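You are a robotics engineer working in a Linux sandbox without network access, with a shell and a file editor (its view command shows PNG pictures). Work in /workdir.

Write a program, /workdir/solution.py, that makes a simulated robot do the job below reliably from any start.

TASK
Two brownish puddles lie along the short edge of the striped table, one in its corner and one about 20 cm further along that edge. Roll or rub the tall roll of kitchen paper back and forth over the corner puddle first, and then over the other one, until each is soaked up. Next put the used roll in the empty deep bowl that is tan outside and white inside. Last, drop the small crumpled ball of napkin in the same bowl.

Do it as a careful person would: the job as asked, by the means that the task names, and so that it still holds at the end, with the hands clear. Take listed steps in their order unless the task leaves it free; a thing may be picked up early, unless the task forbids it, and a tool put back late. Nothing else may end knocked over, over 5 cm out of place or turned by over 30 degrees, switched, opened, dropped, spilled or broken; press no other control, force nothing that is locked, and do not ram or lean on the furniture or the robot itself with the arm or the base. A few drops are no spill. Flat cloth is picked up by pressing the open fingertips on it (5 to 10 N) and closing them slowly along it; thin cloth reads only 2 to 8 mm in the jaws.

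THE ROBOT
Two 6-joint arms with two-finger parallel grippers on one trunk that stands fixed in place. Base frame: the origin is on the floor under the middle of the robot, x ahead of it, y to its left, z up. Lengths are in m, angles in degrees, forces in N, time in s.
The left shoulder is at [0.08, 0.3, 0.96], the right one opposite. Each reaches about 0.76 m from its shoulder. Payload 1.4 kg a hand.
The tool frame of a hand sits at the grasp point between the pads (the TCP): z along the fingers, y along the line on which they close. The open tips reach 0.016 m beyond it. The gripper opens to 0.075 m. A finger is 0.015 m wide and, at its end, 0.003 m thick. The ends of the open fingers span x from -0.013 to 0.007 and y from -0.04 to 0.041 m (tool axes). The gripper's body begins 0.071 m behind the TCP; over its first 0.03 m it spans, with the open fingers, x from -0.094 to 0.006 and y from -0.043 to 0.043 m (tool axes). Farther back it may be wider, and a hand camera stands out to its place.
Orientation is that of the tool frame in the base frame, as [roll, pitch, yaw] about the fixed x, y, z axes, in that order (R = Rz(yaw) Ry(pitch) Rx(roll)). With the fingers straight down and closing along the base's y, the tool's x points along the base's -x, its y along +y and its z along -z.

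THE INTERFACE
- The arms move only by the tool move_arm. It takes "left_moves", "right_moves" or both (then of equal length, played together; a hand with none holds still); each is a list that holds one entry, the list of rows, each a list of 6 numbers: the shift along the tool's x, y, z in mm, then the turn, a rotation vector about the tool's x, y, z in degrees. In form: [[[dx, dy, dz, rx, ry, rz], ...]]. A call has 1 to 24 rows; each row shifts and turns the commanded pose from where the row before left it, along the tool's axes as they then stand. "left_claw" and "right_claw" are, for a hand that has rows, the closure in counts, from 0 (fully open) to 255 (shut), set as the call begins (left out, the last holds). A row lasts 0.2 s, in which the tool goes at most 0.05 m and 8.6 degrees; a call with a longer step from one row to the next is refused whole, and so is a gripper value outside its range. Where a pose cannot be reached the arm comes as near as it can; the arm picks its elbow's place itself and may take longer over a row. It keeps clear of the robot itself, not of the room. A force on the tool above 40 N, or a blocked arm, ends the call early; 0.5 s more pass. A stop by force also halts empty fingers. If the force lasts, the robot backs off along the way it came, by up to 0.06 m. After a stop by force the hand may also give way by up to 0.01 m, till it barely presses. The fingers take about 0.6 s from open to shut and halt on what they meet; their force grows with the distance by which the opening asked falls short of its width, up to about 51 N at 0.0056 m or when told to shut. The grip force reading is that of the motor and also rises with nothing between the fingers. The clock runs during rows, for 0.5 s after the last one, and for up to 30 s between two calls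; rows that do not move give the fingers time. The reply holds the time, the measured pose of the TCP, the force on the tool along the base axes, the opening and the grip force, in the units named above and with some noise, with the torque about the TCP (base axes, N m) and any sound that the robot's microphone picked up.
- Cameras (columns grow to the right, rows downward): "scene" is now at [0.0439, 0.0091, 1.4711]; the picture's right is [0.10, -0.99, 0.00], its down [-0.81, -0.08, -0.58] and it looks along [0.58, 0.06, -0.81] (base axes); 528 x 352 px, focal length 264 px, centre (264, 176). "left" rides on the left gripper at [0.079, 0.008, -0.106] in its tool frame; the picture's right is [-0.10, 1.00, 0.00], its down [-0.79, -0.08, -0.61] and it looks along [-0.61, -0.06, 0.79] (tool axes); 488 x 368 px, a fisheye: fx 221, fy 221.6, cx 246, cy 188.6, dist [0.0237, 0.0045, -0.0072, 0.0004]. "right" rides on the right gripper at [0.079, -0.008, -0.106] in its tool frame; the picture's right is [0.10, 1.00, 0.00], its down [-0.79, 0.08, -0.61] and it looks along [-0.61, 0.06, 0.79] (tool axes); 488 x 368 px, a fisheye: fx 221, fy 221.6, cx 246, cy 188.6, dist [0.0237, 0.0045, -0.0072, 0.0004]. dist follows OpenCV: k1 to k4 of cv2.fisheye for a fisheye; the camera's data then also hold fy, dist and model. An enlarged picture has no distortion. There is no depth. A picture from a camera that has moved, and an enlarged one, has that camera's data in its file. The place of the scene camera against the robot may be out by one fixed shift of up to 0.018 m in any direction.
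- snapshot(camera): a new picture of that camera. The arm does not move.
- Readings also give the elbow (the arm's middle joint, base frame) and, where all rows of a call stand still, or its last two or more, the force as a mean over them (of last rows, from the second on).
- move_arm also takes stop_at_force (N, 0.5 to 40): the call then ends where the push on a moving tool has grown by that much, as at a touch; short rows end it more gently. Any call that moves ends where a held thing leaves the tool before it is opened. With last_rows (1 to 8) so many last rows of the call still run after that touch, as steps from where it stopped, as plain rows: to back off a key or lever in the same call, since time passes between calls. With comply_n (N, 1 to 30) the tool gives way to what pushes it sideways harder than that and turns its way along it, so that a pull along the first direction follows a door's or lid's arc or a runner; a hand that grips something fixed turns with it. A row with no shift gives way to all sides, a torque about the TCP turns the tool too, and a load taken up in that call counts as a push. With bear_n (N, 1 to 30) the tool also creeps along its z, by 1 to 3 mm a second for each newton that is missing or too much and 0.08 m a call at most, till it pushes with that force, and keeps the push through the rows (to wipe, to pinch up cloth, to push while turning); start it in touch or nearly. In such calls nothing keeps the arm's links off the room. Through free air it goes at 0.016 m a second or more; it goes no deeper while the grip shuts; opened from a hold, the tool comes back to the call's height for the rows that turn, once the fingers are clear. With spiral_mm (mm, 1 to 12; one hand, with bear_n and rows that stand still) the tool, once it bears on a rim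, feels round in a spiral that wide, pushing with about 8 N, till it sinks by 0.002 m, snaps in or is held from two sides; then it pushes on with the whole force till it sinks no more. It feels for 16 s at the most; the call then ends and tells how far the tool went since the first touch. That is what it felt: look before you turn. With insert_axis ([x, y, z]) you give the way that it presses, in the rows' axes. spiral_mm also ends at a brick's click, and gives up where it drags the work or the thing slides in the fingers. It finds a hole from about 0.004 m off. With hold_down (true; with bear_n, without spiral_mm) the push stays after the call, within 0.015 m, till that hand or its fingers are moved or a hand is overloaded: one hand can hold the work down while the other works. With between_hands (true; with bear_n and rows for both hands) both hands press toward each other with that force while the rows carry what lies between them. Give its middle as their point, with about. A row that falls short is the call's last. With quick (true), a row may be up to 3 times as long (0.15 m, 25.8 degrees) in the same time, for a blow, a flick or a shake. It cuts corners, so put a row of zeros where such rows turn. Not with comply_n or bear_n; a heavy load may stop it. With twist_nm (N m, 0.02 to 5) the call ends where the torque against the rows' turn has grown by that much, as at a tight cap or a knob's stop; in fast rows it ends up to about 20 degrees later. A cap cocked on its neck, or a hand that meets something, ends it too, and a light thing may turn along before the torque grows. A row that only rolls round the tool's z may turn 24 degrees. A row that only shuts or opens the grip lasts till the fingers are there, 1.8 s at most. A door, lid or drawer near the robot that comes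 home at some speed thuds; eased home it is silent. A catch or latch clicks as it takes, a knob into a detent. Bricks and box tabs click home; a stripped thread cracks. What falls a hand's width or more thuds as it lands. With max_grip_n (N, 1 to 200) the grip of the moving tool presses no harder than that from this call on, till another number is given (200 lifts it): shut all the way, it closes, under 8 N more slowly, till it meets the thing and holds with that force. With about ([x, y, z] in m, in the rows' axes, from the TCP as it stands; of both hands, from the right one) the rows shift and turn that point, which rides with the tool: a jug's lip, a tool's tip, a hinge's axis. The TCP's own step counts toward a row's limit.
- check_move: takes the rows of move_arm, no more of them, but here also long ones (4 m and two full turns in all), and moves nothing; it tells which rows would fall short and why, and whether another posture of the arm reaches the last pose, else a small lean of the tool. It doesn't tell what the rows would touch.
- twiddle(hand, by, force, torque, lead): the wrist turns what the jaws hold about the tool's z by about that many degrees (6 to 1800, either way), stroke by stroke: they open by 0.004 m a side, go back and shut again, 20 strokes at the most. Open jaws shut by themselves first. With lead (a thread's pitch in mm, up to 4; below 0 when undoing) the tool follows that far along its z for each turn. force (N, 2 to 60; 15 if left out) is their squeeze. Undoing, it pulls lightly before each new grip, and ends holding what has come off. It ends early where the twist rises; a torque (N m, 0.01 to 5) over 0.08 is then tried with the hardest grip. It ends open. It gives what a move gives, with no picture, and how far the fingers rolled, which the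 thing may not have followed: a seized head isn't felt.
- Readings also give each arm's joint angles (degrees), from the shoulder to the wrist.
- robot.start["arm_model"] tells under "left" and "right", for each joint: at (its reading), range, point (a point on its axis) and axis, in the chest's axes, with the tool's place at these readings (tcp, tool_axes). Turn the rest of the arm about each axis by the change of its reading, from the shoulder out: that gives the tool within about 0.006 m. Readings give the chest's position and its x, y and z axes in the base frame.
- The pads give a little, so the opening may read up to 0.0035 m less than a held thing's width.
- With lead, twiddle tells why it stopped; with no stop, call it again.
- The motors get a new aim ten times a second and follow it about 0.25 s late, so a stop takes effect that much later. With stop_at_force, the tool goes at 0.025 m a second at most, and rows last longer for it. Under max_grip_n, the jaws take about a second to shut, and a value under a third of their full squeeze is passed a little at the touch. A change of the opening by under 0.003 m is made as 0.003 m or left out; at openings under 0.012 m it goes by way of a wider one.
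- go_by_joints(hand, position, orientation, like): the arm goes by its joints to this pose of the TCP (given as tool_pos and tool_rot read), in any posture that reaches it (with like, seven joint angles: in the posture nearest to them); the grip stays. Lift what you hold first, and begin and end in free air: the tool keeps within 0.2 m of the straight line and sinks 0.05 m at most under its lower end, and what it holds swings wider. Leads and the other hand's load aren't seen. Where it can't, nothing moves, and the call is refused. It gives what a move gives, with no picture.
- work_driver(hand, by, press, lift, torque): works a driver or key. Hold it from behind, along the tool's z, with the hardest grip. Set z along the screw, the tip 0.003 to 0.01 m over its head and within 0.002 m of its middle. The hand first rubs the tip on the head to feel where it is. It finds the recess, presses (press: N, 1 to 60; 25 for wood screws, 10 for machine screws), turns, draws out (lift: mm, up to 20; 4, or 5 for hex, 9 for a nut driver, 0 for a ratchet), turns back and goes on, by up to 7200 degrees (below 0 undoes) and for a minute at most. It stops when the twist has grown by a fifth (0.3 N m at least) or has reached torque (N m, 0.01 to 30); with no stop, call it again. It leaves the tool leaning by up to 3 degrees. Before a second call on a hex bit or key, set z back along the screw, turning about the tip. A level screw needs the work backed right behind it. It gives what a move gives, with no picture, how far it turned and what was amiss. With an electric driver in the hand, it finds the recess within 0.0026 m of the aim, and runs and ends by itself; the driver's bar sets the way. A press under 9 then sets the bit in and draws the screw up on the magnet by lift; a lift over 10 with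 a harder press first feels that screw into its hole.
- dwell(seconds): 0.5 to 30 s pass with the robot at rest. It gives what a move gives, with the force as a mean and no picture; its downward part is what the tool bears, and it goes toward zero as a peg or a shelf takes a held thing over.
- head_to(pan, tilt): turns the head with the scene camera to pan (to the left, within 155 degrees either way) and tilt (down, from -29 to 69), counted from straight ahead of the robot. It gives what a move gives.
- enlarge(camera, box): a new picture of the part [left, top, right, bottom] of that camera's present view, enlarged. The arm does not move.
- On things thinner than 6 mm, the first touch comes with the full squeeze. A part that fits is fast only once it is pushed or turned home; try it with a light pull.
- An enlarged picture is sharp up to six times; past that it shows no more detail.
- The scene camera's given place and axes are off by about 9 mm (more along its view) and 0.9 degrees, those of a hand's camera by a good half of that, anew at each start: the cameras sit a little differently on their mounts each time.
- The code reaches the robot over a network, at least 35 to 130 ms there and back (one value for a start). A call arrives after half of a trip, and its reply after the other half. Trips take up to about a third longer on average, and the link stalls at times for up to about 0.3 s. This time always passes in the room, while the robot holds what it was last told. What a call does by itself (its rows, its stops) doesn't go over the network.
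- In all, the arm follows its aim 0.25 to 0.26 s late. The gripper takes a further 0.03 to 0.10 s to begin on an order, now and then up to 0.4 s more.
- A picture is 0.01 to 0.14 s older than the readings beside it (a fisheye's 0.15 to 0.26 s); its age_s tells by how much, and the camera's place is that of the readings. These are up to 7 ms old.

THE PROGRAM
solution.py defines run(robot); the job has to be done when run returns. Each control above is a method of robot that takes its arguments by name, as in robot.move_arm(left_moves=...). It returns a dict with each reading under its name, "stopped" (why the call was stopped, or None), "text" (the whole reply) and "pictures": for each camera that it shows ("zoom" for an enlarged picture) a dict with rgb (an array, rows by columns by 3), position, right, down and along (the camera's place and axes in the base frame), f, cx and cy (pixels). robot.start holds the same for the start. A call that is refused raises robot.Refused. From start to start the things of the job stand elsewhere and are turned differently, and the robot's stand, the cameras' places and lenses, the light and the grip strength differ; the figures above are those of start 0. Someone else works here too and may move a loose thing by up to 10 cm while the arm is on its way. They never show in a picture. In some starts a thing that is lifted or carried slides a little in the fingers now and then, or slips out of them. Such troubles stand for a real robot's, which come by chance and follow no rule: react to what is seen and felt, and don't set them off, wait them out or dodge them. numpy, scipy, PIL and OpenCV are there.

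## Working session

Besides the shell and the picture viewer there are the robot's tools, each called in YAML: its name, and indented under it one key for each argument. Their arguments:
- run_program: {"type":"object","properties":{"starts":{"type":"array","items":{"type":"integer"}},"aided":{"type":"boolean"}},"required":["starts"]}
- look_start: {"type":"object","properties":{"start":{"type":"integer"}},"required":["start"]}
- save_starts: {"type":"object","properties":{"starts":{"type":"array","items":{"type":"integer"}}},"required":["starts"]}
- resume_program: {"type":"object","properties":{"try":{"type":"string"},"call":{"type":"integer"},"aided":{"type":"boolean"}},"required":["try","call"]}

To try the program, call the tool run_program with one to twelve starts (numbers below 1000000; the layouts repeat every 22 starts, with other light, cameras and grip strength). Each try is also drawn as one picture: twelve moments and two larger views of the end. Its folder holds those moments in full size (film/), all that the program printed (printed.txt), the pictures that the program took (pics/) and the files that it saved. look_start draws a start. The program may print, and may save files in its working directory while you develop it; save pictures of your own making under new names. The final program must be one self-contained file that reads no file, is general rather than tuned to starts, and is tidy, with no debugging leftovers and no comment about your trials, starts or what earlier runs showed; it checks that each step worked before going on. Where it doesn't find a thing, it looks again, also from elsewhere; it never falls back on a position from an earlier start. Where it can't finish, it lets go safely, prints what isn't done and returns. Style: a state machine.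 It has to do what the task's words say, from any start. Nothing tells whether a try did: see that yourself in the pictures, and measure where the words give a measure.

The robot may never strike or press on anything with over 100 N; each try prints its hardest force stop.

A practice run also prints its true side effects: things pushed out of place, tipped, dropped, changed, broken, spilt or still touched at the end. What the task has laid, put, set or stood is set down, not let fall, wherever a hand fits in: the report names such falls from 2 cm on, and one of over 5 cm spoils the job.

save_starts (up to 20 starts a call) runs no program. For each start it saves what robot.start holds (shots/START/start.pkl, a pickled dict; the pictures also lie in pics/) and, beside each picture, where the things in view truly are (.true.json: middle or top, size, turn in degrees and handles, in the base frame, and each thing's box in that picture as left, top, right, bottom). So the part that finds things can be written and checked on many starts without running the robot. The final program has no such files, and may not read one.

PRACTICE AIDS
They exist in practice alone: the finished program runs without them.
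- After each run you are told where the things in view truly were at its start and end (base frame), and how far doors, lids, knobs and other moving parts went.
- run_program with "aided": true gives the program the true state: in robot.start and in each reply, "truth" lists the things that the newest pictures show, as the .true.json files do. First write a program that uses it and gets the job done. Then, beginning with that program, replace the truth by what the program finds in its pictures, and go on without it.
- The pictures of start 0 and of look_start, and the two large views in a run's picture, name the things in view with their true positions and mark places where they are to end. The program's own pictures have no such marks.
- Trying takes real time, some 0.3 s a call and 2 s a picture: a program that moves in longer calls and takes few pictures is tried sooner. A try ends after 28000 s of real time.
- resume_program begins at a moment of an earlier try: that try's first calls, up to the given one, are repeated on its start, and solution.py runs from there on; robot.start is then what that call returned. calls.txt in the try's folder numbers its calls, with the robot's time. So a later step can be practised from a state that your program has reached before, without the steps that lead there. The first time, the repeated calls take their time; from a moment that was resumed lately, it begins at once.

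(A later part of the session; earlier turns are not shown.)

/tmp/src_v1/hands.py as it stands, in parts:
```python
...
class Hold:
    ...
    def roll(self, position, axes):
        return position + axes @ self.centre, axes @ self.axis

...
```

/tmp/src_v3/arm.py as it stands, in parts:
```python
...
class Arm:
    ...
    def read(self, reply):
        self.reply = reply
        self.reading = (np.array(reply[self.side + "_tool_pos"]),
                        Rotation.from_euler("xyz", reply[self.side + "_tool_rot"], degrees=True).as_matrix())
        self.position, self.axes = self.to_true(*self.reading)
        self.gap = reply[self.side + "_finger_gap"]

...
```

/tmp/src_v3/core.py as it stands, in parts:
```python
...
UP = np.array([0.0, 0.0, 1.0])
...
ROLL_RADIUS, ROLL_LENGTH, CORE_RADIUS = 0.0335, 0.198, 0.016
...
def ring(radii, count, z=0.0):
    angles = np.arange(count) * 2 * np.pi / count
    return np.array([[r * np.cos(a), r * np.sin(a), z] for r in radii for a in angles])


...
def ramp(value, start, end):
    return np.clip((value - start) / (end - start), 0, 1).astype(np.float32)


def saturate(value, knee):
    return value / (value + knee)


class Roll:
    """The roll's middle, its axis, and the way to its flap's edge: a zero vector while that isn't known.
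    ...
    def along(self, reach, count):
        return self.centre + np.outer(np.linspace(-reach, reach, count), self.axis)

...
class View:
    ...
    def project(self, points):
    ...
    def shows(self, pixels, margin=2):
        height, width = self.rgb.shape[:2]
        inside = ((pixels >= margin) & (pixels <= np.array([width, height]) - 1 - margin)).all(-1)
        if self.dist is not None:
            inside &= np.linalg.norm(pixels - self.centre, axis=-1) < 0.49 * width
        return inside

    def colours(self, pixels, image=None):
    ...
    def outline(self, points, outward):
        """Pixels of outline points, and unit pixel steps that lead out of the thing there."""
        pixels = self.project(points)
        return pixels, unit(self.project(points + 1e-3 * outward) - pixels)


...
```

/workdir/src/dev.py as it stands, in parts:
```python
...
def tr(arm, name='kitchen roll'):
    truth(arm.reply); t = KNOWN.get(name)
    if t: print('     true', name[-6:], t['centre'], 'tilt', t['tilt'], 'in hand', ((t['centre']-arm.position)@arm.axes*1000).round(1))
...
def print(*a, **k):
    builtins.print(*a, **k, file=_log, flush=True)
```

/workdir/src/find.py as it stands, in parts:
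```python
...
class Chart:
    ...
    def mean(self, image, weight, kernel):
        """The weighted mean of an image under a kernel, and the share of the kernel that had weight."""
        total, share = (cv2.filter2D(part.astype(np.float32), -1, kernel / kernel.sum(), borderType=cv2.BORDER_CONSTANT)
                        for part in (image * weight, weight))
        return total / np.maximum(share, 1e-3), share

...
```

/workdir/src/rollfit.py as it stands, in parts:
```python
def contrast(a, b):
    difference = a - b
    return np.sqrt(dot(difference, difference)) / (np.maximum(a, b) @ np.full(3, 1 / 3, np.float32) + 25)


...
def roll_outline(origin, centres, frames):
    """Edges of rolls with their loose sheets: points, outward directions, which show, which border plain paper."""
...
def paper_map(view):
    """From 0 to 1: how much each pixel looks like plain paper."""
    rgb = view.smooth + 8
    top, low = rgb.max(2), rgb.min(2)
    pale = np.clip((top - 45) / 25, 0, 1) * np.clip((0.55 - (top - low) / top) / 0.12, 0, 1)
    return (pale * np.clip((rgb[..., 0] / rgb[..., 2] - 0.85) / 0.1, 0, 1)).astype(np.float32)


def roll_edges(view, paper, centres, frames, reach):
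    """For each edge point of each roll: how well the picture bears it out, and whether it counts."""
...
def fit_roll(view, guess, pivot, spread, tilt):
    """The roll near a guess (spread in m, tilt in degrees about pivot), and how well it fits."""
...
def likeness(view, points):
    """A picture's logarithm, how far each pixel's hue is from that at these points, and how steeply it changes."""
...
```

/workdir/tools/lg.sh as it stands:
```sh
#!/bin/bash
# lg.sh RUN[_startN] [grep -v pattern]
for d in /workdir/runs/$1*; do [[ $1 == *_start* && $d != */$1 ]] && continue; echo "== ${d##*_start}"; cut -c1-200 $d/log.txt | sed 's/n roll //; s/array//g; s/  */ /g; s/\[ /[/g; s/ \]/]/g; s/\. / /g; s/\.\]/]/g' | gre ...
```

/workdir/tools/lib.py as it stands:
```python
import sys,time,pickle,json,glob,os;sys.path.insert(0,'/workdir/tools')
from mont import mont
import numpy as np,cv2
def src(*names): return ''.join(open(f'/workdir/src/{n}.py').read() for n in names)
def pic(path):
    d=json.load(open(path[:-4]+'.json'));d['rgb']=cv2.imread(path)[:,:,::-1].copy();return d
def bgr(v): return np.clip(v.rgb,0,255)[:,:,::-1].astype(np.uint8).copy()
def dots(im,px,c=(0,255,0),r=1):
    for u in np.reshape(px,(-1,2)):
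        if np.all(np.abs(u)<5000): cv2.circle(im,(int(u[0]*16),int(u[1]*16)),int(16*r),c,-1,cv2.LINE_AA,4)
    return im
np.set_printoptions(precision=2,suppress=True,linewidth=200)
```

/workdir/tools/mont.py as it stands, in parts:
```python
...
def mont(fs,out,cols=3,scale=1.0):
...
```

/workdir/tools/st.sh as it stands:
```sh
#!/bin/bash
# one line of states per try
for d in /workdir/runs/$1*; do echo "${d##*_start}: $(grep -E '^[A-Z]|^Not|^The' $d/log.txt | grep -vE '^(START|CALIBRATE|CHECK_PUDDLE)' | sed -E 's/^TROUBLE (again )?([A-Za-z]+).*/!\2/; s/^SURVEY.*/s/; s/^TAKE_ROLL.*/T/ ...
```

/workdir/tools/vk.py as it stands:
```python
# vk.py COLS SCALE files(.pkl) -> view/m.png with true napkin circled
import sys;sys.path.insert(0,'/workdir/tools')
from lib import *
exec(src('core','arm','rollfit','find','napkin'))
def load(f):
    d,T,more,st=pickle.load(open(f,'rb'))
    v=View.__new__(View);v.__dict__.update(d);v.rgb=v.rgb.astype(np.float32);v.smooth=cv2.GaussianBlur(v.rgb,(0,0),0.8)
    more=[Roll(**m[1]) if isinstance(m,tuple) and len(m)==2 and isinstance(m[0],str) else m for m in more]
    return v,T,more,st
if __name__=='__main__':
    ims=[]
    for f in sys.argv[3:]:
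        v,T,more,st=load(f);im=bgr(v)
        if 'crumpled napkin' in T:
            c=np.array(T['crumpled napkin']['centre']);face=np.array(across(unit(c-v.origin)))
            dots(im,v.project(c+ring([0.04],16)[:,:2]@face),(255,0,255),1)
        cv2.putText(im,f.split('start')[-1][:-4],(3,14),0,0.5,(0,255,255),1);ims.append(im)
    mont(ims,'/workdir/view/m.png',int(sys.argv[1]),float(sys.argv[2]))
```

View /workdir/view/m.png

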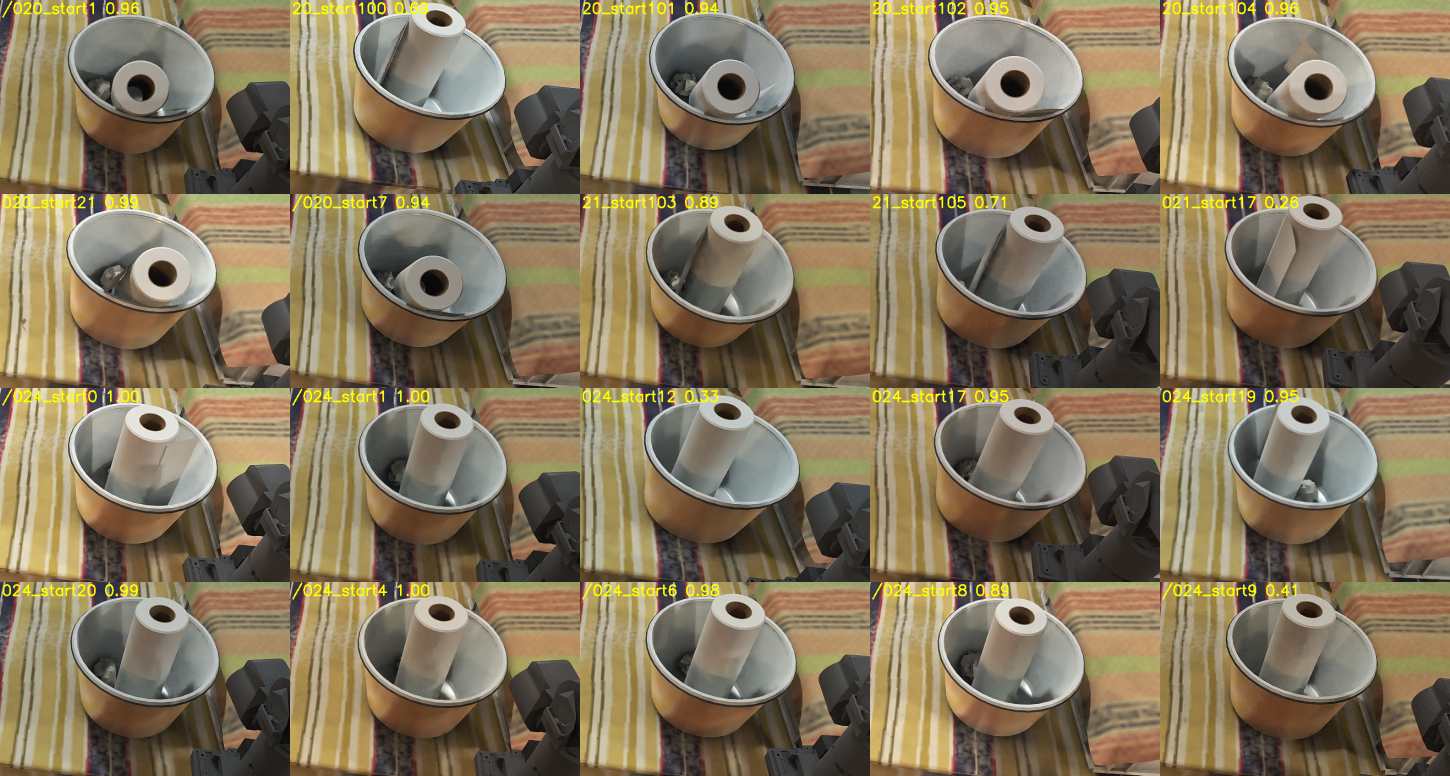

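run_program:
  starts: [32,33,29,41,36,37,40,43,25,27,35,38]
  aided: true

```text
start 32: the program ran to its end; ended at 343 s after 309 calls; force stops 0; side effects: none; picture: runs/025_start32/film.png
truly, at the start (base frame, m): kitchen roll middle [0.793, 0.126, 0.949], turned -104.0 degrees; enamel bowl middle [0.59, -0.13, 0.915], turned -90.0 degrees; crumpled napkin middle [0.758, -0.059, 0.87], turned 177.0 degrees; dough crate middle [0.675, -0.395, 0.896], turned -86.0 degrees; dough crate lid middle [0.675, -0.395, 0.945], turned -86.0 degrees; striped cloth middle [0.678, -0.39, 0.946], its own corners [[0.447, -0.237, 0.933], [0.483, -0.57, 0.925], [0.893, -0.539, 0.928], [0.864, -0.223, 0.908]], 92% lying open
truly, at the end (base frame, m): kitchen roll middle [0.583, -0.123, 0.953], turned 26.0 degrees; enamel bowl middle [0.59, -0.13, 0.915], turned -90.0 degrees; crumpled napkin middle [0.636, -0.104, 0.873], turned 115.0 degrees; dough crate middle [0.675, -0.395, 0.896], turned -86.0 degrees; dough crate lid middle [0.675, -0.395, 0.945], turned -86.0 degrees; striped cloth middle [0.678, -0.39, 0.946], its own corners [[0.447, -0.237, 0.933], [0.483, -0.57, 0.925], [0.893, -0.539, 0.928], [0.864, -0.223, 0.908]], 92% lying open
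truly, parts that move: red storage box latch turns from 0 (shut) to 80 (open) degrees: -0 at the start, -0 to -0 on the way, -0 at the end; red storage box lid turns from 0 (shut) to 110 (open) degrees: -0 at the start, -0 to -0 on the way, -0 at the end

start 33: the program ran to its end; ended at 460 s after 429 calls; force stops 0; side effects: none; picture: runs/025_start33/film.png
truly, at the start (base frame, m): kitchen roll middle [0.795, 0.103, 0.949], turned 114.0 degrees; enamel bowl middle [0.59, -0.23, 0.915], turned -90.0 degrees; crumpled napkin middle [0.76, -0.161, 0.87], turned -115.0 degrees; dough crate middle [0.675, -0.495, 0.896], turned -86.0 degrees; dough crate lid middle [0.675, -0.495, 0.945], turned -86.0 degrees; striped cloth middle [0.678, -0.49, 0.946], its own corners [[0.447, -0.337, 0.933], [0.483, -0.67, 0.925], [0.893, -0.639, 0.928], [0.864, -0.323, 0.908]], 92% lying open
truly, at the end (base frame, m): kitchen roll middle [0.563, -0.194, 0.956], turned 26.0 degrees; enamel bowl middle [0.59, -0.23, 0.915], turned -90.0 degrees; crumpled napkin middle [0.566, -0.274, 0.875], turned -119.0 degrees; dough crate middle [0.675, -0.495, 0.896], turned -86.0 degrees; dough crate lid middle [0.675, -0.495, 0.945], turned -86.0 degrees; striped cloth middle [0.678, -0.49, 0.946], its own corners [[0.447, -0.337, 0.933], [0.483, -0.67, 0.925], [0.893, -0.639, 0.928], [0.864, -0.323, 0.908]], 92% lying open
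truly, parts that move: red storage box latch turns from 0 (shut) to 80 (open) degrees: -0 at the start, -0 to -0 on the way, -0 at the end; red storage box lid turns from 0 (shut) to 110 (open) degrees: -0 at the start, -0 to -0 on the way, -0 at the end

start 29: the program ran to its end; ended at 535 s after 488 calls; force stops 0; side effects: none; picture: runs/025_start29/film.png
truly, at the start (base frame, m): kitchen roll middle [0.635, 0.199, 0.949], turned -46.0 degrees; enamel bowl middle [0.49, -0.18, 0.915], turned -90.0 degrees; crumpled napkin middle [0.623, -0.13, 0.87], turned -84.0 degrees; striped cloth middle [0.578, -0.44, 0.946], its own corners [[0.347, -0.287, 0.933], [0.383, -0.62, 0.925], [0.793, -0.589, 0.928], [0.764, -0.273, 0.908]], 92% lying open; dough crate middle [0.575, -0.445, 0.896], turned -86.0 degrees
truly, at the end (base frame, m): kitchen roll middle [0.503, -0.177, 0.953], turned 20.0 degrees; enamel bowl middle [0.49, -0.18, 0.915], turned -90.0 degrees; crumpled napkin middle [0.555, -0.103, 0.87], turned -57.0 degrees; striped cloth middle [0.578, -0.44, 0.946], its own corners [[0.347, -0.287, 0.933], [0.383, -0.62, 0.925], [0.793, -0.589, 0.928], [0.764, -0.273, 0.908]], 92% lying open; dough crate middle [0.575, -0.445, 0.896], turned -86.0 degrees
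truly, parts that move: red storage box latch turns from 0 (shut) to 80 (open) degrees: -0 at the start, -0 to -0 on the way, -0 at the end; red storage box lid turns from 0 (shut) to 110 (open) degrees: -0 at the start, -0 to -0 on the way, -0 at the end

start 41: the program ran to its end; ended at 256 s after 230 calls; force stops 0; side effects: none; picture: runs/025_start41/film.png
truly, at the start (base frame, m): kitchen roll middle [0.797, 0.124, 0.949], turned 96.0 degrees; enamel bowl middle [0.59, -0.13, 0.915], turned -90.0 degrees; crumpled napkin middle [0.681, 0.05, 0.87], turned 42.0 degrees; dough crate middle [0.675, -0.395, 0.896], turned -86.0 degrees; dough crate lid middle [0.675, -0.395, 0.945], turned -86.0 degrees; striped cloth middle [0.678, -0.39, 0.946], its own corners [[0.447, -0.237, 0.933], [0.483, -0.57, 0.925], [0.893, -0.539, 0.928], [0.864, -0.223, 0.908]], 92% lying open
truly, at the end (base frame, m): kitchen roll middle [0.587, -0.134, 0.953], turned 30.0 degrees; enamel bowl middle [0.59, -0.13, 0.915], turned -90.0 degrees; crumpled napkin middle [0.611, -0.081, 0.872], turned 44.0 degrees; dough crate middle [0.675, -0.395, 0.896], turned -86.0 degrees; dough crate lid middle [0.675, -0.395, 0.945], turned -86.0 degrees; striped cloth middle [0.678, -0.39, 0.946], its own corners [[0.447, -0.237, 0.933], [0.483, -0.57, 0.925], [0.893, -0.539, 0.928], [0.864, -0.223, 0.908]], 92% lying open
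truly, parts that move: red storage box latch turns from 0 (shut) to 80 (open) degrees: -0 at the start, -0 to -0 on the way, -0 at the end; red storage box lid turns from 0 (shut) to 110 (open) degrees: -0 at the start, -0 to -0 on the way, -0 at the end

start 36: the program ran to its end; ended at 307 s after 247 calls; force stops 0; side effects: none; picture: runs/025_start36/film.png
truly, at the start (base frame, m): kitchen roll middle [0.68, 0.052, 0.949], turned -60.0 degrees; enamel bowl middle [0.59, -0.18, 0.915], turned -90.0 degrees; crumpled napkin middle [0.761, 0.044, 0.87], turned -89.0 degrees; dough crate middle [0.675, -0.445, 0.896], turned -86.0 degrees; dough crate lid middle [0.675, -0.445, 0.945], turned -86.0 degrees; striped cloth middle [0.678, -0.44, 0.946], its own corners [[0.447, -0.287, 0.933], [0.483, -0.62, 0.925], [0.893, -0.589, 0.928], [0.864, -0.273, 0.908]], 92% lying open
truly, at the end (base frame, m): kitchen roll middle [0.595, -0.185, 0.953], turned 25.0 degrees; enamel bowl middle [0.59, -0.18, 0.915], turned -90.0 degrees; crumpled napkin middle [0.563, -0.226, 0.873], turned -88.0 degrees; dough crate middle [0.675, -0.445, 0.896], turned -86.0 degrees; dough crate lid middle [0.675, -0.445, 0.945], turned -86.0 degrees; striped cloth middle [0.678, -0.44, 0.946], its own corners [[0.447, -0.287, 0.933], [0.483, -0.62, 0.925], [0.893, -0.589, 0.928], [0.864, -0.273, 0.908]], 92% lying open
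truly, parts that move: red storage box latch turns from 0 (shut) to 80 (open) degrees: -0 at the start, -0 to -0 on the way, -0 at the end; red storage box lid turns from 0 (shut) to 110 (open) degrees: -0 at the start, -0 to -0 on the way, -0 at the end

start 37: the program ran to its end; ended at 294 s after 262 calls; force stops 0; side effects: none; picture: runs/025_start37/film.png
truly, at the start (base frame, m): kitchen roll middle [0.68, 0.068, 0.949], turned -152.0 degrees; enamel bowl middle [0.49, -0.18, 0.915], turned -90.0 degrees; crumpled napkin middle [0.672, -0.03, 0.87], turned -34.0 degrees; striped cloth middle [0.578, -0.44, 0.946], its own corners [[0.347, -0.287, 0.933], [0.383, -0.62, 0.925], [0.793, -0.589, 0.928], [0.764, -0.273, 0.908]], 92% lying open; dough crate middle [0.575, -0.445, 0.896], turned -86.0 degrees
truly, at the end (base frame, m): kitchen roll middle [0.476, -0.184, 0.953], turned 61.0 degrees; enamel bowl middle [0.49, -0.18, 0.915], turned -90.0 degrees; crumpled napkin middle [0.518, -0.157, 0.875], turned -39.0 degrees; striped cloth middle [0.578, -0.44, 0.946], its own corners [[0.347, -0.287, 0.933], [0.383, -0.62, 0.925], [0.793, -0.589, 0.928], [0.764, -0.273, 0.908]], 92% lying open; dough crate middle [0.575, -0.445, 0.896], turned -86.0 degrees
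truly, parts that move: red storage box latch turns from 0 (shut) to 80 (open) degrees: -0 at the start, -0 to -0 on the way, -0 at the end; red storage box lid turns from 0 (shut) to 110 (open) degrees: -0 at the start, -0 to -0 on the way, -0 at the end

start 40: the program ran to its end; ended at 282 s after 244 calls; force stops 0; side effects: none; picture: runs/025_start40/film.png
truly, at the start (base frame, m): kitchen roll middle [0.707, -0.007, 0.949], turned 112.0 degrees; enamel bowl middle [0.54, -0.23, 0.915], turned -90.0 degrees; crumpled napkin middle [0.685, -0.12, 0.87], turned -133.0 degrees; dough crate middle [0.625, -0.495, 0.896], turned -86.0 degrees; dough crate lid middle [0.625, -0.495, 0.945], turned -86.0 degrees; striped cloth middle [0.628, -0.49, 0.946], its own corners [[0.397, -0.337, 0.933], [0.433, -0.67, 0.925], [0.843, -0.639, 0.928], [0.814, -0.323, 0.907]], 92% lying open
truly, at the end (base frame, m): kitchen roll middle [0.532, -0.237, 0.953], turned 6.0 degrees; enamel bowl middle [0.54, -0.23, 0.915], turned -90.0 degrees; dough crate middle [0.625, -0.495, 0.896], turned -86.0 degrees; dough crate lid middle [0.625, -0.495, 0.945], turned -86.0 degrees; striped cloth middle [0.628, -0.49, 0.946], its own corners [[0.397, -0.337, 0.933], [0.433, -0.67, 0.925], [0.843, -0.639, 0.928], [0.814, -0.323, 0.907]], 92% lying open
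truly, parts that move: red storage box latch turns from 0 (shut) to 80 (open) degrees: -0 at the start, -0 to -0 on the way, -0 at the end; red storage box lid turns from 0 (shut) to 110 (open) degrees: -0 at the start, -0 to -0 on the way, -0 at the end

start 43: the program ran to its end; ended at 118 s after 166 calls; force stops 0; side effects: none; picture: runs/025_start43/film.png
truly, at the start (base frame, m): kitchen roll middle [0.728, -0.027, 0.949], turned -171.0 degrees; enamel bowl middle [0.59, -0.18, 0.915], turned -90.0 degrees; crumpled napkin middle [0.637, -0.01, 0.87], turned 86.0 degrees; dough crate middle [0.675, -0.445, 0.896], turned -86.0 degrees; dough crate lid middle [0.675, -0.445, 0.945], turned -86.0 degrees; striped cloth middle [0.678, -0.44, 0.946], its own corners [[0.447, -0.287, 0.933], [0.483, -0.62, 0.925], [0.893, -0.589, 0.928], [0.864, -0.273, 0.908]], 92% lying open
truly, at the end (base frame, m): kitchen roll middle [0.728, -0.027, 0.949], turned -171.0 degrees; enamel bowl middle [0.59, -0.18, 0.915], turned -90.0 degrees; crumpled napkin middle [0.637, -0.01, 0.87], turned 86.0 degrees; dough crate middle [0.675, -0.445, 0.896], turned -86.0 degrees; dough crate lid middle [0.675, -0.445, 0.945], turned -86.0 degrees; striped cloth middle [0.678, -0.44, 0.946], its own corners [[0.447, -0.287, 0.933], [0.483, -0.62, 0.925], [0.893, -0.589, 0.928], [0.864, -0.273, 0.908]], 92% lying open
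truly, parts that move: red storage box latch turns from 0 (shut) to 80 (open) degrees: -0 at the start, -0 to -0 on the way, -0 at the end

start 25: the program ran to its end; ended at 232 s after 205 calls; force stops 0; side effects: none; picture: runs/025_start25/film.png
truly, at the start (base frame, m): kitchen roll middle [0.604, 0.133, 0.949], turned 99.0 degrees; enamel bowl middle [0.54, -0.18, 0.915], turned -90.0 degrees; crumpled napkin middle [0.641, -0.016, 0.87], turned 104.0 degrees; dough crate middle [0.625, -0.445, 0.896], turned -86.0 degrees; striped cloth middle [0.627, -0.439, 0.946], its own corners [[0.396, -0.29, 0.926], [0.431, -0.621, 0.929], [0.844, -0.589, 0.931], [0.815, -0.273, 0.907]], 92% lying open
truly, at the end (base frame, m): kitchen roll middle [0.531, -0.178, 0.953], turned 20.0 degrees; enamel bowl middle [0.54, -0.18, 0.915], turned -90.0 degrees; crumpled napkin middle [0.571, -0.139, 0.872], turned 39.0 degrees; dough crate middle [0.625, -0.445, 0.896], turned -86.0 degrees; striped cloth middle [0.627, -0.439, 0.946], its own corners [[0.396, -0.291, 0.926], [0.431, -0.621, 0.929], [0.844, -0.589, 0.931], [0.815, -0.273, 0.908]], 92% lying open
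truly, parts that move: red storage box latch turns from 0 (shut) to 80 (open) degrees: -0 at the start, -0 to -0 on the way, -0 at the end

start 27: the program ran to its end; ended at 213 s after 176 calls; force stops 0; side effects: none; picture: runs/025_start27/film.png
truly, at the start (base frame, m): kitchen roll middle [0.625, 0.139, 0.949], turned 132.0 degrees; enamel bowl middle [0.49, -0.18, 0.915], turned -90.0 degrees; crumpled napkin middle [0.563, 0.007, 0.87], turned 159.0 degrees; striped cloth middle [0.578, -0.44, 0.946], its own corners [[0.347, -0.287, 0.933], [0.383, -0.62, 0.925], [0.793, -0.589, 0.928], [0.764, -0.273, 0.908]], 92% lying open; dough crate middle [0.575, -0.445, 0.896], turned -86.0 degrees
truly, at the end (base frame, m): kitchen roll middle [0.488, -0.165, 0.953], turned 15.0 degrees; enamel bowl middle [0.49, -0.18, 0.915], turned -90.0 degrees; crumpled napkin middle [0.473, -0.215, 0.876], turned -75.0 degrees; striped cloth middle [0.578, -0.44, 0.946], its own corners [[0.347, -0.287, 0.933], [0.383, -0.62, 0.925], [0.793, -0.589, 0.928], [0.764, -0.273, 0.908]], 92% lying open; dough crate middle [0.575, -0.445, 0.896], turned -86.0 degrees
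truly, parts that move: red storage box latch turns from 0 (shut) to 80 (open) degrees: -0 at the start, -0 to -0 on the way, -0 at the end; red storage box lid turns from 0 (shut) to 110 (open) degrees: -0 at the start, -0 to -0 on the way, -0 at the end

start 35: the program ran to its end; ended at 352 s after 314 calls; force stops 0; side effects: none; picture: runs/025_start35/film.png
truly, at the start (base frame, m): kitchen roll middle [0.707, 0.211, 0.949], turned 4.0 degrees; enamel bowl middle [0.49, -0.13, 0.915], turned -90.0 degrees; crumpled napkin middle [0.63, 0.036, 0.87], turned 146.0 degrees; striped cloth middle [0.578, -0.39, 0.946], its own corners [[0.347, -0.237, 0.933], [0.383, -0.57, 0.925], [0.793, -0.539, 0.928], [0.764, -0.223, 0.908]], 92% lying open; dough crate middle [0.575, -0.395, 0.896], turned -86.0 degrees
truly, at the end (base frame, m): kitchen roll middle [0.497, -0.132, 0.953], turned 23.0 degrees; enamel bowl middle [0.49, -0.13, 0.915], turned -90.0 degrees; crumpled napkin middle [0.437, -0.129, 0.872], turned 142.0 degrees; striped cloth middle [0.578, -0.39, 0.946], its own corners [[0.347, -0.237, 0.933], [0.383, -0.57, 0.925], [0.793, -0.539, 0.928], [0.764, -0.223, 0.908]], 92% lying open; dough crate middle [0.575, -0.395, 0.896], turned -86.0 degrees
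truly, parts that move: red storage box latch turns from 0 (shut) to 80 (open) degrees: -0 at the start, -0 to -0 on the way, -0 at the end; red storage box lid turns from 0 (shut) to 110 (open) degrees: -0 at the start, -0 to -0 on the way, -0 at the end

start 38: the program ran to its end; ended at 213 s after 179 calls; force stops 0; side effects: none; picture: runs/025_start38/film.png
truly, at the start (base frame, m): kitchen roll middle [0.675, 0.088, 0.949], turned 101.0 degrees; enamel bowl middle [0.54, -0.18, 0.915], turned -90.0 degrees; crumpled napkin middle [0.586, 0.041, 0.87], turned 69.0 degrees; dough crate middle [0.625, -0.445, 0.896], turned -86.0 degrees; dough crate lid middle [0.625, -0.445, 0.945], turned -86.0 degrees; striped cloth middle [0.628, -0.44, 0.946], its own corners [[0.396, -0.287, 0.933], [0.433, -0.62, 0.925], [0.843, -0.589, 0.928], [0.814, -0.273, 0.908]], 92% lying open
truly, at the end (base frame, m): kitchen roll middle [0.535, -0.17, 0.953], turned 21.0 degrees; enamel bowl middle [0.54, -0.18, 0.915], turned -90.0 degrees; crumpled napkin middle [0.525, -0.225, 0.877], turned 75.0 degrees; dough crate middle [0.625, -0.445, 0.896], turned -86.0 degrees; dough crate lid middle [0.625, -0.445, 0.945], turned -86.0 degrees; striped cloth middle [0.628, -0.44, 0.946], its own corners [[0.397, -0.287, 0.933], [0.433, -0.62, 0.925], [0.843, -0.589, 0.928], [0.814, -0.273, 0.908]], 92% lying open
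truly, parts that move: red storage box latch turns from 0 (shut) to 80 (open) degrees: -0 at the start, -0 to -0 on the way, -0 at the end
```

```bash
cd /workdir; tools/st.sh 025; tools/lg.sh 025_start43 | head -60; tools/lg.sh 025_start29 'see bowl|standing|study|puddles|bowl \[|see roll|near|roll in bowl|off \[|true \[|^ hold|napkin\?' | tail -75
```

```text
25: s s T rub rub rub rub K K STOW s N D 
27: s s T G s T rub rub K STOW s N D 
29: s s T rub rub rub K STOW s N FETCH_ROLL 162 s T G s T K K K STOW s N FETCH_ROLL 330 s T G s T G s T G s T K STOW s N FETCH_ROLL 532 Not done: the napkin is not in the bowl 
32: s s T G s T G s T rub rub K K K K STOW s N D 
33: s s T G s T G s T G s T rub rub K G s T K K K K K STOW s N D 
35: s s T G s T rub rub rub rub K G s T K STOW s N N N D 
36: s s T G s T rub rub K K K STOW s N N D 
37: s s T G s T rub rub rub rub rub K K STOW s N D 
38: s s T G s T rub rub K STOW s N D 
40: s s T G s T rub rub K K K STOW s N D 
41: s s T G s T rub rub rub K K STOW s N D 
43: s s T s T s T s T s T s T s T s T s T s T s T s T s T s T s T s T s T s T s T s T s T s T s T s T s T Not done: the corner puddle is not soaked up Not done: the second puddle is not soaked up Not done: the roll is not in the bowl Not done: the napkin is not in the bowl 
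== 43
START 0
SURVEY 3
 bowl [0.577 -0.202 0.85] 0.94 err [-13 -22]
 standing [0.705 -0.05 0.949] 1.5
 see roll [0.711 -0.053 0.949] [-0.003 0.013 1] 0.31 err [-17 -26]
CALIBRATE 5
 see roll [0.716 -0.054 0.949] [-0.003 0.017 1] 0.34 err [-12 -27]
 study [0.755 -0.043 0.933] [-3.334 4.887] 0.29
 study [0.77 -0.05 0.955] [-2.903 -4.104] 0.34
 see roll [0.716 -0.054 0.949] [-0.006 0.02 1] 0.35 err [-12 -27]
 shift [52.932 5.361 1.985] cal -1.3 2.8
SURVEY 19
 bowl [0.632 -0.198 0.85] 0.94 err [42 -18]
 standing [0.765 -0.05 0.949] 1.5
 see roll [0.769 -0.049 0.949] [-0.001 0.017 1] 0.35 err [41 -22]
 puddles [([0.582, 0.18 , 0.85]), ([0.582, -0.008, 0.85])] 0.82 rel [([-8., 360]), ([-8., 172])]
 napkin? [0.679 -0.036 0.87] 0.76 err [42 -26]
 napkin! [0.68 -0.034 0.87] 0.83 err [43 -24]
TAKE_ROLL 20
SURVEY 20
 bowl [0.628 -0.197 0.85] 0.94 err [38 -17]
 standing [0.755 -0.045 0.949] 1.5
 see roll [0.763 -0.048 0.949] [-0.008 0.018 1] 0.33 err [35 -21]
 napkin? [0.678 -0.034 0.87] 0.71 err [41 -24]
 napkin! [0.675 -0.035 0.87] 0.77 err [38 -25]
TAKE_ROLL 24
SURVEY 24
 bowl [0.636 -0.198 0.85] 0.95 err [46 -18]
 standing [0.77 -0.05 0.949] 1.5
 see roll [0.772 -0.047 0.949] [-0.01 0.005 1] 0.31 err [44 -20]
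 napkin? [0.687 -0.032 0.87] 0.67 err [50 -22]
 napkin! [0.685 -0.034 0.87] 0.83 err [48 -24]
TAKE_ROLL 28
SURVEY 28
 bowl [0.632 -0.198 0.85] 0.94 err [42 -18]
 standing [0.76 -0.045 0.949] 1.5
 see roll [0.767 -0.047 0.949] [-0.009 0.012 1] 0.32 err [39 -20]
 napkin? [0.683 -0.035 0.87] 0.69 err [46 -25]
 napkin! [0.68 -0.034 0.87] 0.84 err [43 -24]
TAKE_ROLL 32
SURVEY 32
 bowl [0.628 -0.197 0.85] 0.94 err [38 -17]
 standing [0.755 -0.045 0.949] 1.5
 see roll [0.76 -0.047 0.949] [0.004 0.008 1] 0.29 err [32 -20]
 napkin? [0.678 -0.034 0.87] 0.75 err [41 -24]
 napkin! [0.675 -0.035 0.87] 0.76 err [38 -25]
TAKE_ROLL 36
SURVEY 36
 bowl [0.637 -0.198 0.85] 0.95 err [47 -18]
 standing [0.77 -0.05 0.949] 1.5
 see roll [0.772 -0.047 0.949] [-0.008 0.005 1] 0.35 err [44 -20]
 napkin? [0.684 -0.031 0.87] 0.7 err [47 -21]
 napkin! [0.685 -0.034 0.87] 0.85 err [48 -24]
TAKE_ROLL 40
SURVEY 40
 bowl [0.632 -0.198 0.85] 0.93 err [42 -18]
 standing [0.765 -0.05 0.949] 1.5
 see roll [0.768 -0.048 0.949] [-0.003 0.018 1] 0.35 err [40 -21]
 napkin? [0.68 -0.037 0.87] 0.7 err [43 -27]
 tight way -0.003 -0.009
 see hold 0.1 0.22
 check hold -1 pitch 27 depth 33 True err [1 -2 -1]
 napkin! [0.601 -0.097 0.87] 0.74 err [9 10]
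 rake [0 0.035 -45 0 0.011 0.011 0 0]
 check hold 4 pitch 27 depth 37 True err [-1 -4 9]
 ~ 298 napkin moved [592 -107 870] -> [579 -105 870] tilt 0 gap 0.0494
 ~ 301 napkin moved [579 -105 870] -> [555 -103 870] tilt 0 gap 0.0494
RAKE 301
 tight way -0.0 -0.011
 see hold -1.3 0.22
 check hold -1 pitch 27 depth 36 True err [2 -6 2]
 napkin! [0.569 -0.097 0.87] 0.72 err [14 6]
STOW_ROLL 305
 check hold 0 pitch 27 depth 36 True err [3 -5 9]
 stow [15 -8 0 24 0]
 ~ 314 IN HAND [71 -3 22] -> [76 -2 20] tilt 16 gap 0.0491
 in bowl True 0.014 err [3 -9 10]
SURVEY 325
TAKE_NAPKIN 329
 napkin! [0.571 -0.095 0.87] 0.72 err [16 8]
 pinch -0.021 [0.569 -0.091 0.872] [0.256 -0.646 -0.719]
FETCH_ROLL 330
SURVEY 330
 napkin! [0.571 -0.096 0.87] 0.71 err [16 7]
TAKE_ROLL 332
 plan [0.087 0.15 0.985] [0.579 -0.698 -0.421] pitch 28 spare 0.018
 sunk False [1.4 -0.5 -1.9]
REGRIP 362
 ~ 366 IN HAND [84 2 36] -> [80 0 35] tilt 1 gap 0.0498
 see hold 3.6 0.26
 check hold 1 pitch 28 depth 20 False err [2 -2 0]
 turn 20 0
SURVEY 381
 napkin! [0.571 -0.095 0.87] 0.72 err [16 8]
TAKE_ROLL 384
 plan [0 0 1] [0.851 0.235 -0.469] pitch 28 spare 0.051
 flap err (-50, 43) bearing -44
 sunk False [3.1 1.9 0.4]
REGRIP 410
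 see hold -1.7 0.24
 check hold 1 pitch 28 depth 17 False err [3 -0 0]
 turn 45 -44
SURVEY 426
 napkin! [0.572 -0.095 0.87] 0.72 err [17 8]
TAKE_ROLL 429
 plan [0 0 1] [0.743 -0.476 -0.469] pitch 28 spare 0.086
 flap err (1, 53) bearing 66
 sunk False [4.1 -3.3 -1.4]
REGRIP 459
 see hold -1.1 0.32
 check hold -1 pitch 27 depth 17 False err [4 1 0]
 turn -45 66
SURVEY 472
 napkin! [0.571 -0.094 0.87] 0.73 err [16 9]
TAKE_ROLL 475
 plan [0 0 1] [0.825 -0.316 -0.469] pitch 28 spare 0.091
 flap err (-16, 21) bearing 5
 sunk True [3.4 -1.9 1]
RAKE 502
 see hold -0.9 0.21
 check hold -6 pitch 28 depth 26 True err [2 2 -2]
 napkin! [0.57 -0.096 0.87] 0.77 err [15 7]
STOW_ROLL 506
 ~ 512 IN HAND [70 -2 27] -> [81 -4 31] tilt 17 gap 0.0498
 check hold -3 pitch 28 depth 23 True err [4 1 3]
 stow [12 -7 4 25 0]
 ~ 520 IN HAND [81 -4 31] -> [83 0 31] tilt 13 gap 0.0498
 in bowl True 0.008 err [2 -2 4]
SURVEY 527
TAKE_NAPKIN 531
 napkin! [0.57 -0.096 0.87] 0.72 err [15 7]
 pinch -0.021 [0.568 -0.091 0.872] [0.273 -0.691 -0.669]
FETCH_ROLL 532
Not done: the napkin is not in the bowl
```

```bash
cd /workdir/tools && cat > t19.py <<'EOF'
from vk import *
ims=[]
for f in sys.argv[1:]:
    v,T,m,st=load(f); roll,fit=fit_roll(v,*m); c,fr=fit_roll.last
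    im=bgr(v); pts,_,free,_=roll_outline(v.origin,c,fr); dots(im,v.project(pts[0][free[0]]),(0,255,0),1.2)
    t=T['kitchen roll']; tr=Roll(np.array(t['centre']),UP)
    dots(im,v.project(tr.end+ring([ROLL_RADIUS],24)),(255,0,255),0.8); dots(im,v.project(tr.end-UP*ROLL_LENGTH+ring([ROLL_RADIUS],24)),(255,0,255),0.8)
    print(f[-20:],roll.centre,fit,t['centre'],v.origin, st['pose'][0])
    ims.append(im)
mont(ims,'/workdir/view/m.png',2,1.5)
EOF
python3 t19.py ../runs/025_start43/*study.pkl; cd ..; tools/lg.sh 025 | grep -E '^==|study|shift'; for s in 43; do tools/lg.sh 020_start21 | grep -E 'study|shift'; done
```

```text
art43/v004_study.pkl [ 0.76 -0.04  0.93] 0.28640553307911704 [0.728, -0.027, 0.949] [0.46 0.1  1.01] [0.58 0.02 1.02]
art43/v005_study.pkl [ 0.77 -0.05  0.96] 0.335650235414505 [0.728, -0.027, 0.949] [0.54 0.07 0.99] [ 0.66 -0.    1.01]
== 25
 study [0.606 0.127 0.952] [-3.583 2.364] 0.35
 study [0.61 0.132 0.948] [-1.318 -0.925] 0.35
 shift [0.146 11.242 -1.304] cal 0.4 1.5
== 27
 study [0.623 0.14 0.927] [-0.592 -4.843] 0.35
 study [0.628 0.136 0.948] [-0.548 0.144] 0.41
 shift [-8.132 -13.431 -4.03] cal -3.2 -5.7
== 29
 study [0.638 0.195 0.965] [-2.326 -0.106] 0.4
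 study [0.639 0.2 0.95] [-0.261 0.159] 0.35
 shift [23.762 8.411 -7.229] cal 2.5 -0.6
== 32
 study [0.791 0.125 0.945] [-1.124 1.768] 0.34
 study [0.795 0.125 0.949] [-0.294 -0.219] 0.31
 shift [2.7 9.066 -11.673] cal -0.5 1.9
== 33
 study [0.797 0.101 0.941] [-1.759 -0.797] 0.4
 study [0.801 0.104 0.949] [-0.836 -0.243] 0.41
 shift [7.379 0.801 12.241] cal -1.1 -1.4
== 35
 study [0.704 0.211 0.939] [-0.958 -1.267] 0.37
 study [0.712 0.21 0.95] [-0.801 0.284] 0.44
 shift [27.789 -10.923 20.908] cal -1.3 -1.5
== 36
 study [0.683 0.048 0.959] [-3.037 -0.569] 0.36
 study [0.685 0.054 0.95] [-0.427 0.255] 0.35
 shift [3.408 15.571 8.139] cal 1.7 -2.0
== 37
 study [0.676 0.056 0.977] [-3.833 2.836] 0.4
 study [0.68 0.062 0.95] [-1.036 0.08] 0.41
 shift [8.355 -0.221 0.895] cal 4.5 1.5
== 38
 study [0.691 0.078 0.953] [-0.234 -2.413] 0.32
 study [0.679 0.09 0.948] [-0.413 -0.064] 0.37
 shift [18.554 11.299 -1.546] cal 0.5 -3.1
== 40
 study [0.706 -0.014 0.954] [-2.398 3.784] 0.39
 study [0.711 -0.01 0.948] [-2.116 -0.258] 0.43
 shift [5.442 -3.377 24.738] cal 0.7 3.2
== 41
 study [0.799 0.121 0.944] [0.606 3.709] 0.38
 study [0.798 0.122 0.948] [0.058 -0.085] 0.38
 shift [-9.516 -7.304 -4.433] cal -1.1 4.6
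== 43
 study [0.755 -0.043 0.933] [-3.334 4.887] 0.29
 study [0.77 -0.05 0.955] [-2.903 -4.104] 0.34
 shift [52.932 5.361 1.985] cal -1.3 2.8
 study [0.737 -0.028 0.934] [-3.594 3.775] 0.28
 study [0.728 -0.02 0.944] [-2.001 -3.205] 0.37
 shift [-5.569 10.956 -2.389] cal -2.4 2.1
```

View /workdir/view/m.png

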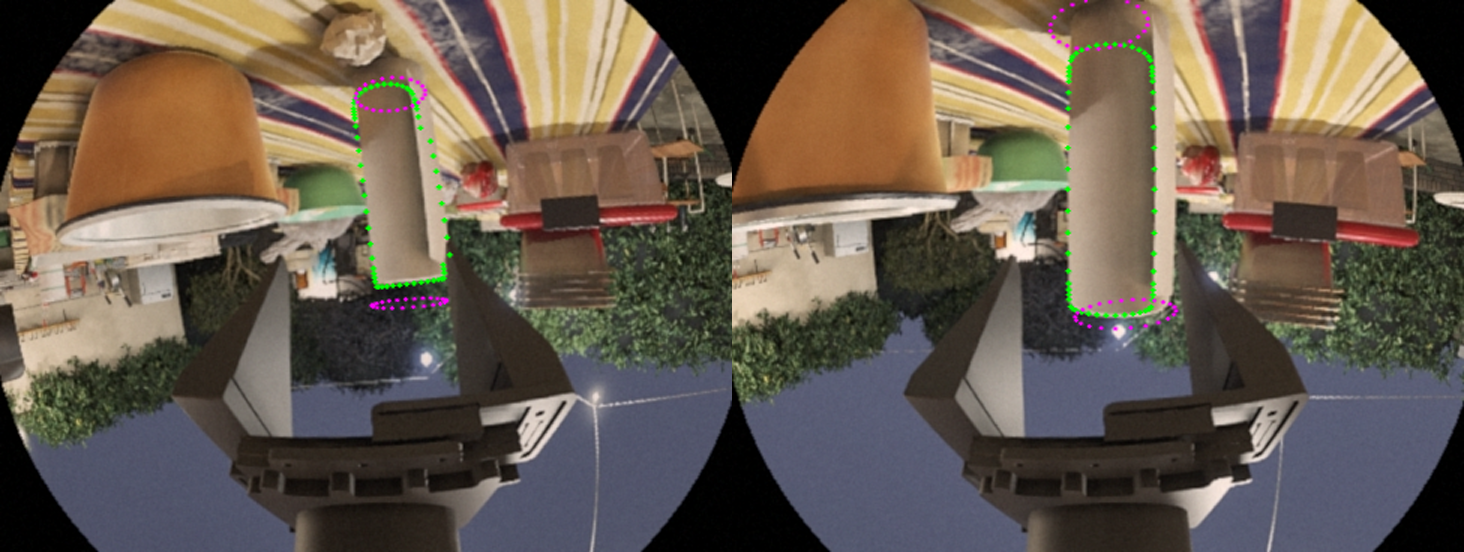

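```bash
cd /workdir/tools && cat > t20.py <<'EOF'
from vk import *
ims=[]
for f in sys.argv[1:]:
    v,T,m,st=load(f); t=T['kitchen roll']; paper=paper_map(v)
    res=[]
    g=Roll(np.array(t['centre']),UP)
    for sp in (0.004,0.008,0.012):
        roll,fit=fit_roll(v,g,m[1],sp,3); c,fr=fit_roll.last
        e,cn=roll_edges(v,paper,c,fr,1.5)
        print(f[-20:],sp,roll.centre,np.degrees(roll.axis[:2]),round(fit,2),'sum',(e*cn).sum().round(1),'yaw',np.degrees(np.arctan2(fr[0][1,0],fr[0][0,0])).round(),t['yaw'])
        if sp==0.004:
            im=bgr(v); pts,_,free,_=roll_outline(v.origin,c,fr)
            im=cv2.resize(im,None,fx=3,fy=3,interpolation=cv2.INTER_CUBIC)
            for p,ee in zip(v.project(pts[0][free[0]]),e[0][free[0]]): dots(im,p*3+1,(0,255,0) if ee>0.15 else (0,0,255) if ee<0 else (0,255,255),2)
            ims.append(im[:750,480:1000]); ims.append(cv2.resize(cv2.cvtColor((paper*255).astype(np.uint8),cv2.COLOR_GRAY2BGR),None,fx=3,fy=3)[:750,480:1000])
    roll,fit=fit_roll(v,*m); c,fr=fit_roll.last; e,cn=roll_edges(v,paper,c,fr,1.5); print('  as run',roll.centre,fit,(e*cn).sum(),np.degrees(np.arctan2(fr[0][1,0],fr[0][0,0])).round())
mont(ims,'/workdir/view/m.png',4,0.75)
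EOF
python3 t20.py ../runs/025_start43/*study.pkl
```

```text
art43/v004_study.pkl 0.004 [ 0.73 -0.03  0.93] [-2.48  1.87] 0.25 sum 19.1 yaw 70.0 -171.0
art43/v004_study.pkl 0.008 [ 0.73 -0.02  0.93] [1.9 0.1] 0.27 sum 19.1 yaw 71.0 -171.0
art43/v004_study.pkl 0.012 [ 0.73 -0.02  0.93] [1.32 0.52] 0.28 sum 20.6 yaw -123.0 -171.0
  as run [ 0.76 -0.04  0.93] 0.28640553307911704 18.043549 -37.0
art43/v005_study.pkl 0.004 [ 0.73 -0.02  0.94] [-2.75 -4.26] 0.35 sum 19.4 yaw -52.0 -171.0
art43/v005_study.pkl 0.008 [ 0.73 -0.02  0.94] [-2.4  -4.39] 0.35 sum 19.5 yaw -69.0 -171.0
art43/v005_study.pkl 0.012 [ 0.73 -0.02  0.94] [-2.52 -4.3 ] 0.35 sum 19.5 yaw -74.0 -171.0
  as run [ 0.77 -0.05  0.96] 0.335650235414505 21.481615 -81.0
```

View /workdir/view/m.png

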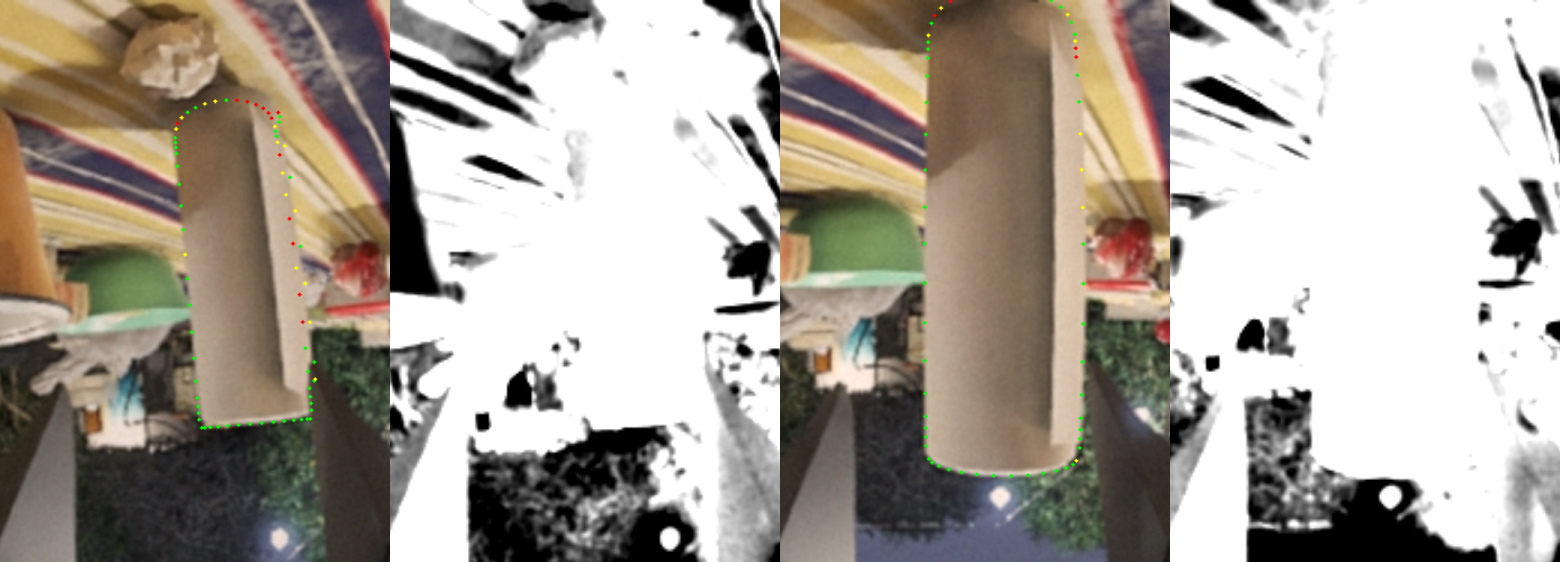

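```bash
cd /workdir/tools && cat > t21.py <<'EOF'
from vk import *
from multiprocessing import Pool
import builtins
files=sorted(glob.glob('/workdir/runs/02[0-5]_*/v*_study.pkl'))
def make(k,lo,hi):
    def roll_edges(view, maps, centres, frames, reach):
        paper,same=maps
        points, outward, free, plain = roll_outline(view.origin, centres, frames)
        pixels, out = view.outline(points, outward)
        outside, inside, deep, deeper = (view.colours(pixels + k * out) for k in (reach, -reach, -reach - 3, -2 * reach - 5))
        is_paper = view.colours(pixels - (reach + 1) * out, paper)
        beyond = view.colours(pixels + (reach + 2) * out, same)
        edge = saturate(contrast(inside, outside), 0.25) * is_paper*(1-k*beyond) - np.where(plain, saturate(contrast(deep, deeper), 0.25), 0.1)
        return edge + 0.15 * (is_paper - 1) - 0.05, free & view.shows(pixels)
    return roll_edges
pm=paper_map
def work(f):
    global roll_edges, paper_map
    v,T,m,st=load(f); t=T.get('kitchen roll'); out=[]
    if t is None: return None
    _,off,slope=likeness(v,m[0].along(0.07,30))
    for k,lo,hi in ((0,0.16,0.08),(0.7,0.16,0.08),(1.0,0.12,0.06)):
        roll_edges=make(k,lo,hi); same=ramp(off,lo,hi)*ramp(slope,0.08,0.03)
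        paper_map=lambda view:(pm(view),same)
        roll,fit=fit_roll(v,*m)
        d=np.linalg.norm(roll.centre-v.origin)-np.linalg.norm(t['centre']-v.origin)
        out+= [1000*d,100*fit]
    return f[14:-10],out
with Pool(2) as p: R=[r for r in p.map(work,files) if r]
A=np.array([r[1] for r in R])
for f,o in R:
    if np.abs(o[::2]).max()>9: print(f,np.round(o))
print(len(R),'rms',np.sqrt((A[:,::2]**2).mean(0)),'median',np.median(A[:,::2],0),'min fit',A[:,1::2].min(0))
EOF
time python3 t21.py
```

```text
multiprocessing.pool.RemoteTraceback: 
"""
Traceback (most recent call last):
  File "/workdir/tools/t21.py", line 21, in work
    _,off,slope=likeness(v,m[0].along(0.07,30))
                           ^^^^^^^^^^
AttributeError: 'numpy.ndarray' object has no attribute 'along'
"""

The above exception was the direct cause of the following exception:

Traceback (most recent call last):
  File "/workdir/tools/t21.py", line 29, in <module>
    with Pool(2) as p: R=[r for r in p.map(work,files) if r]
                                     ~~~~~^^^^^^^^^^^^
AttributeError: 'numpy.ndarray' object has no attribute 'along'

real	1m8.999s
user	1m47.693s
sys	0m5.664s
```

```bash
cd /workdir/tools && python3 - <<'EOF'
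s=open('t21.py').read()
s=s.replace("    if t is None: return None\n","    if t is None: return None\n    if not isinstance(m[0],Roll): m=[Roll(m[0],m[1])]+list(m[2:])\n")
open('t21.py','w').write(s)
EOF
python3 -c "
from vk import *
for d in ('020_start1','021_start12'):
    print(load(sorted(glob.glob('/workdir/runs/'+d+'/*study.pkl'))[0])[2])"; time python3 t21.py
```

```text
[array([0.69, 0.1 , 0.94]), array([0., 0., 1.]), array([0.55, 0.15, 1.01]), 0.02, 4]
[<vk.Roll object at 0x7fa2e19a70e0>, array([0.59, 0.19, 1.02]), 0.02, 4]
020_start21/v002 [14. 27. 14. 27. 14. 27.]
022_start5/v004 [13. 37. 13. 37. 13. 37.]
024_start0/v004 [14. 42. 14. 42. 14. 42.]
025_start38/v004 [17. 32. 17. 32. 17. 32.]
025_start43/v004 [34. 29. 34. 29. 34. 29.]
025_start43/v005 [46. 34. 46. 34. 46. 34.]
88 rms [7.91 7.91 7.91] median [3.03 3.03 3.03] min fit [27.02 27.02 27.02]
real	1m29.567s
user	2m47.306s
sys	0m8.612s
```

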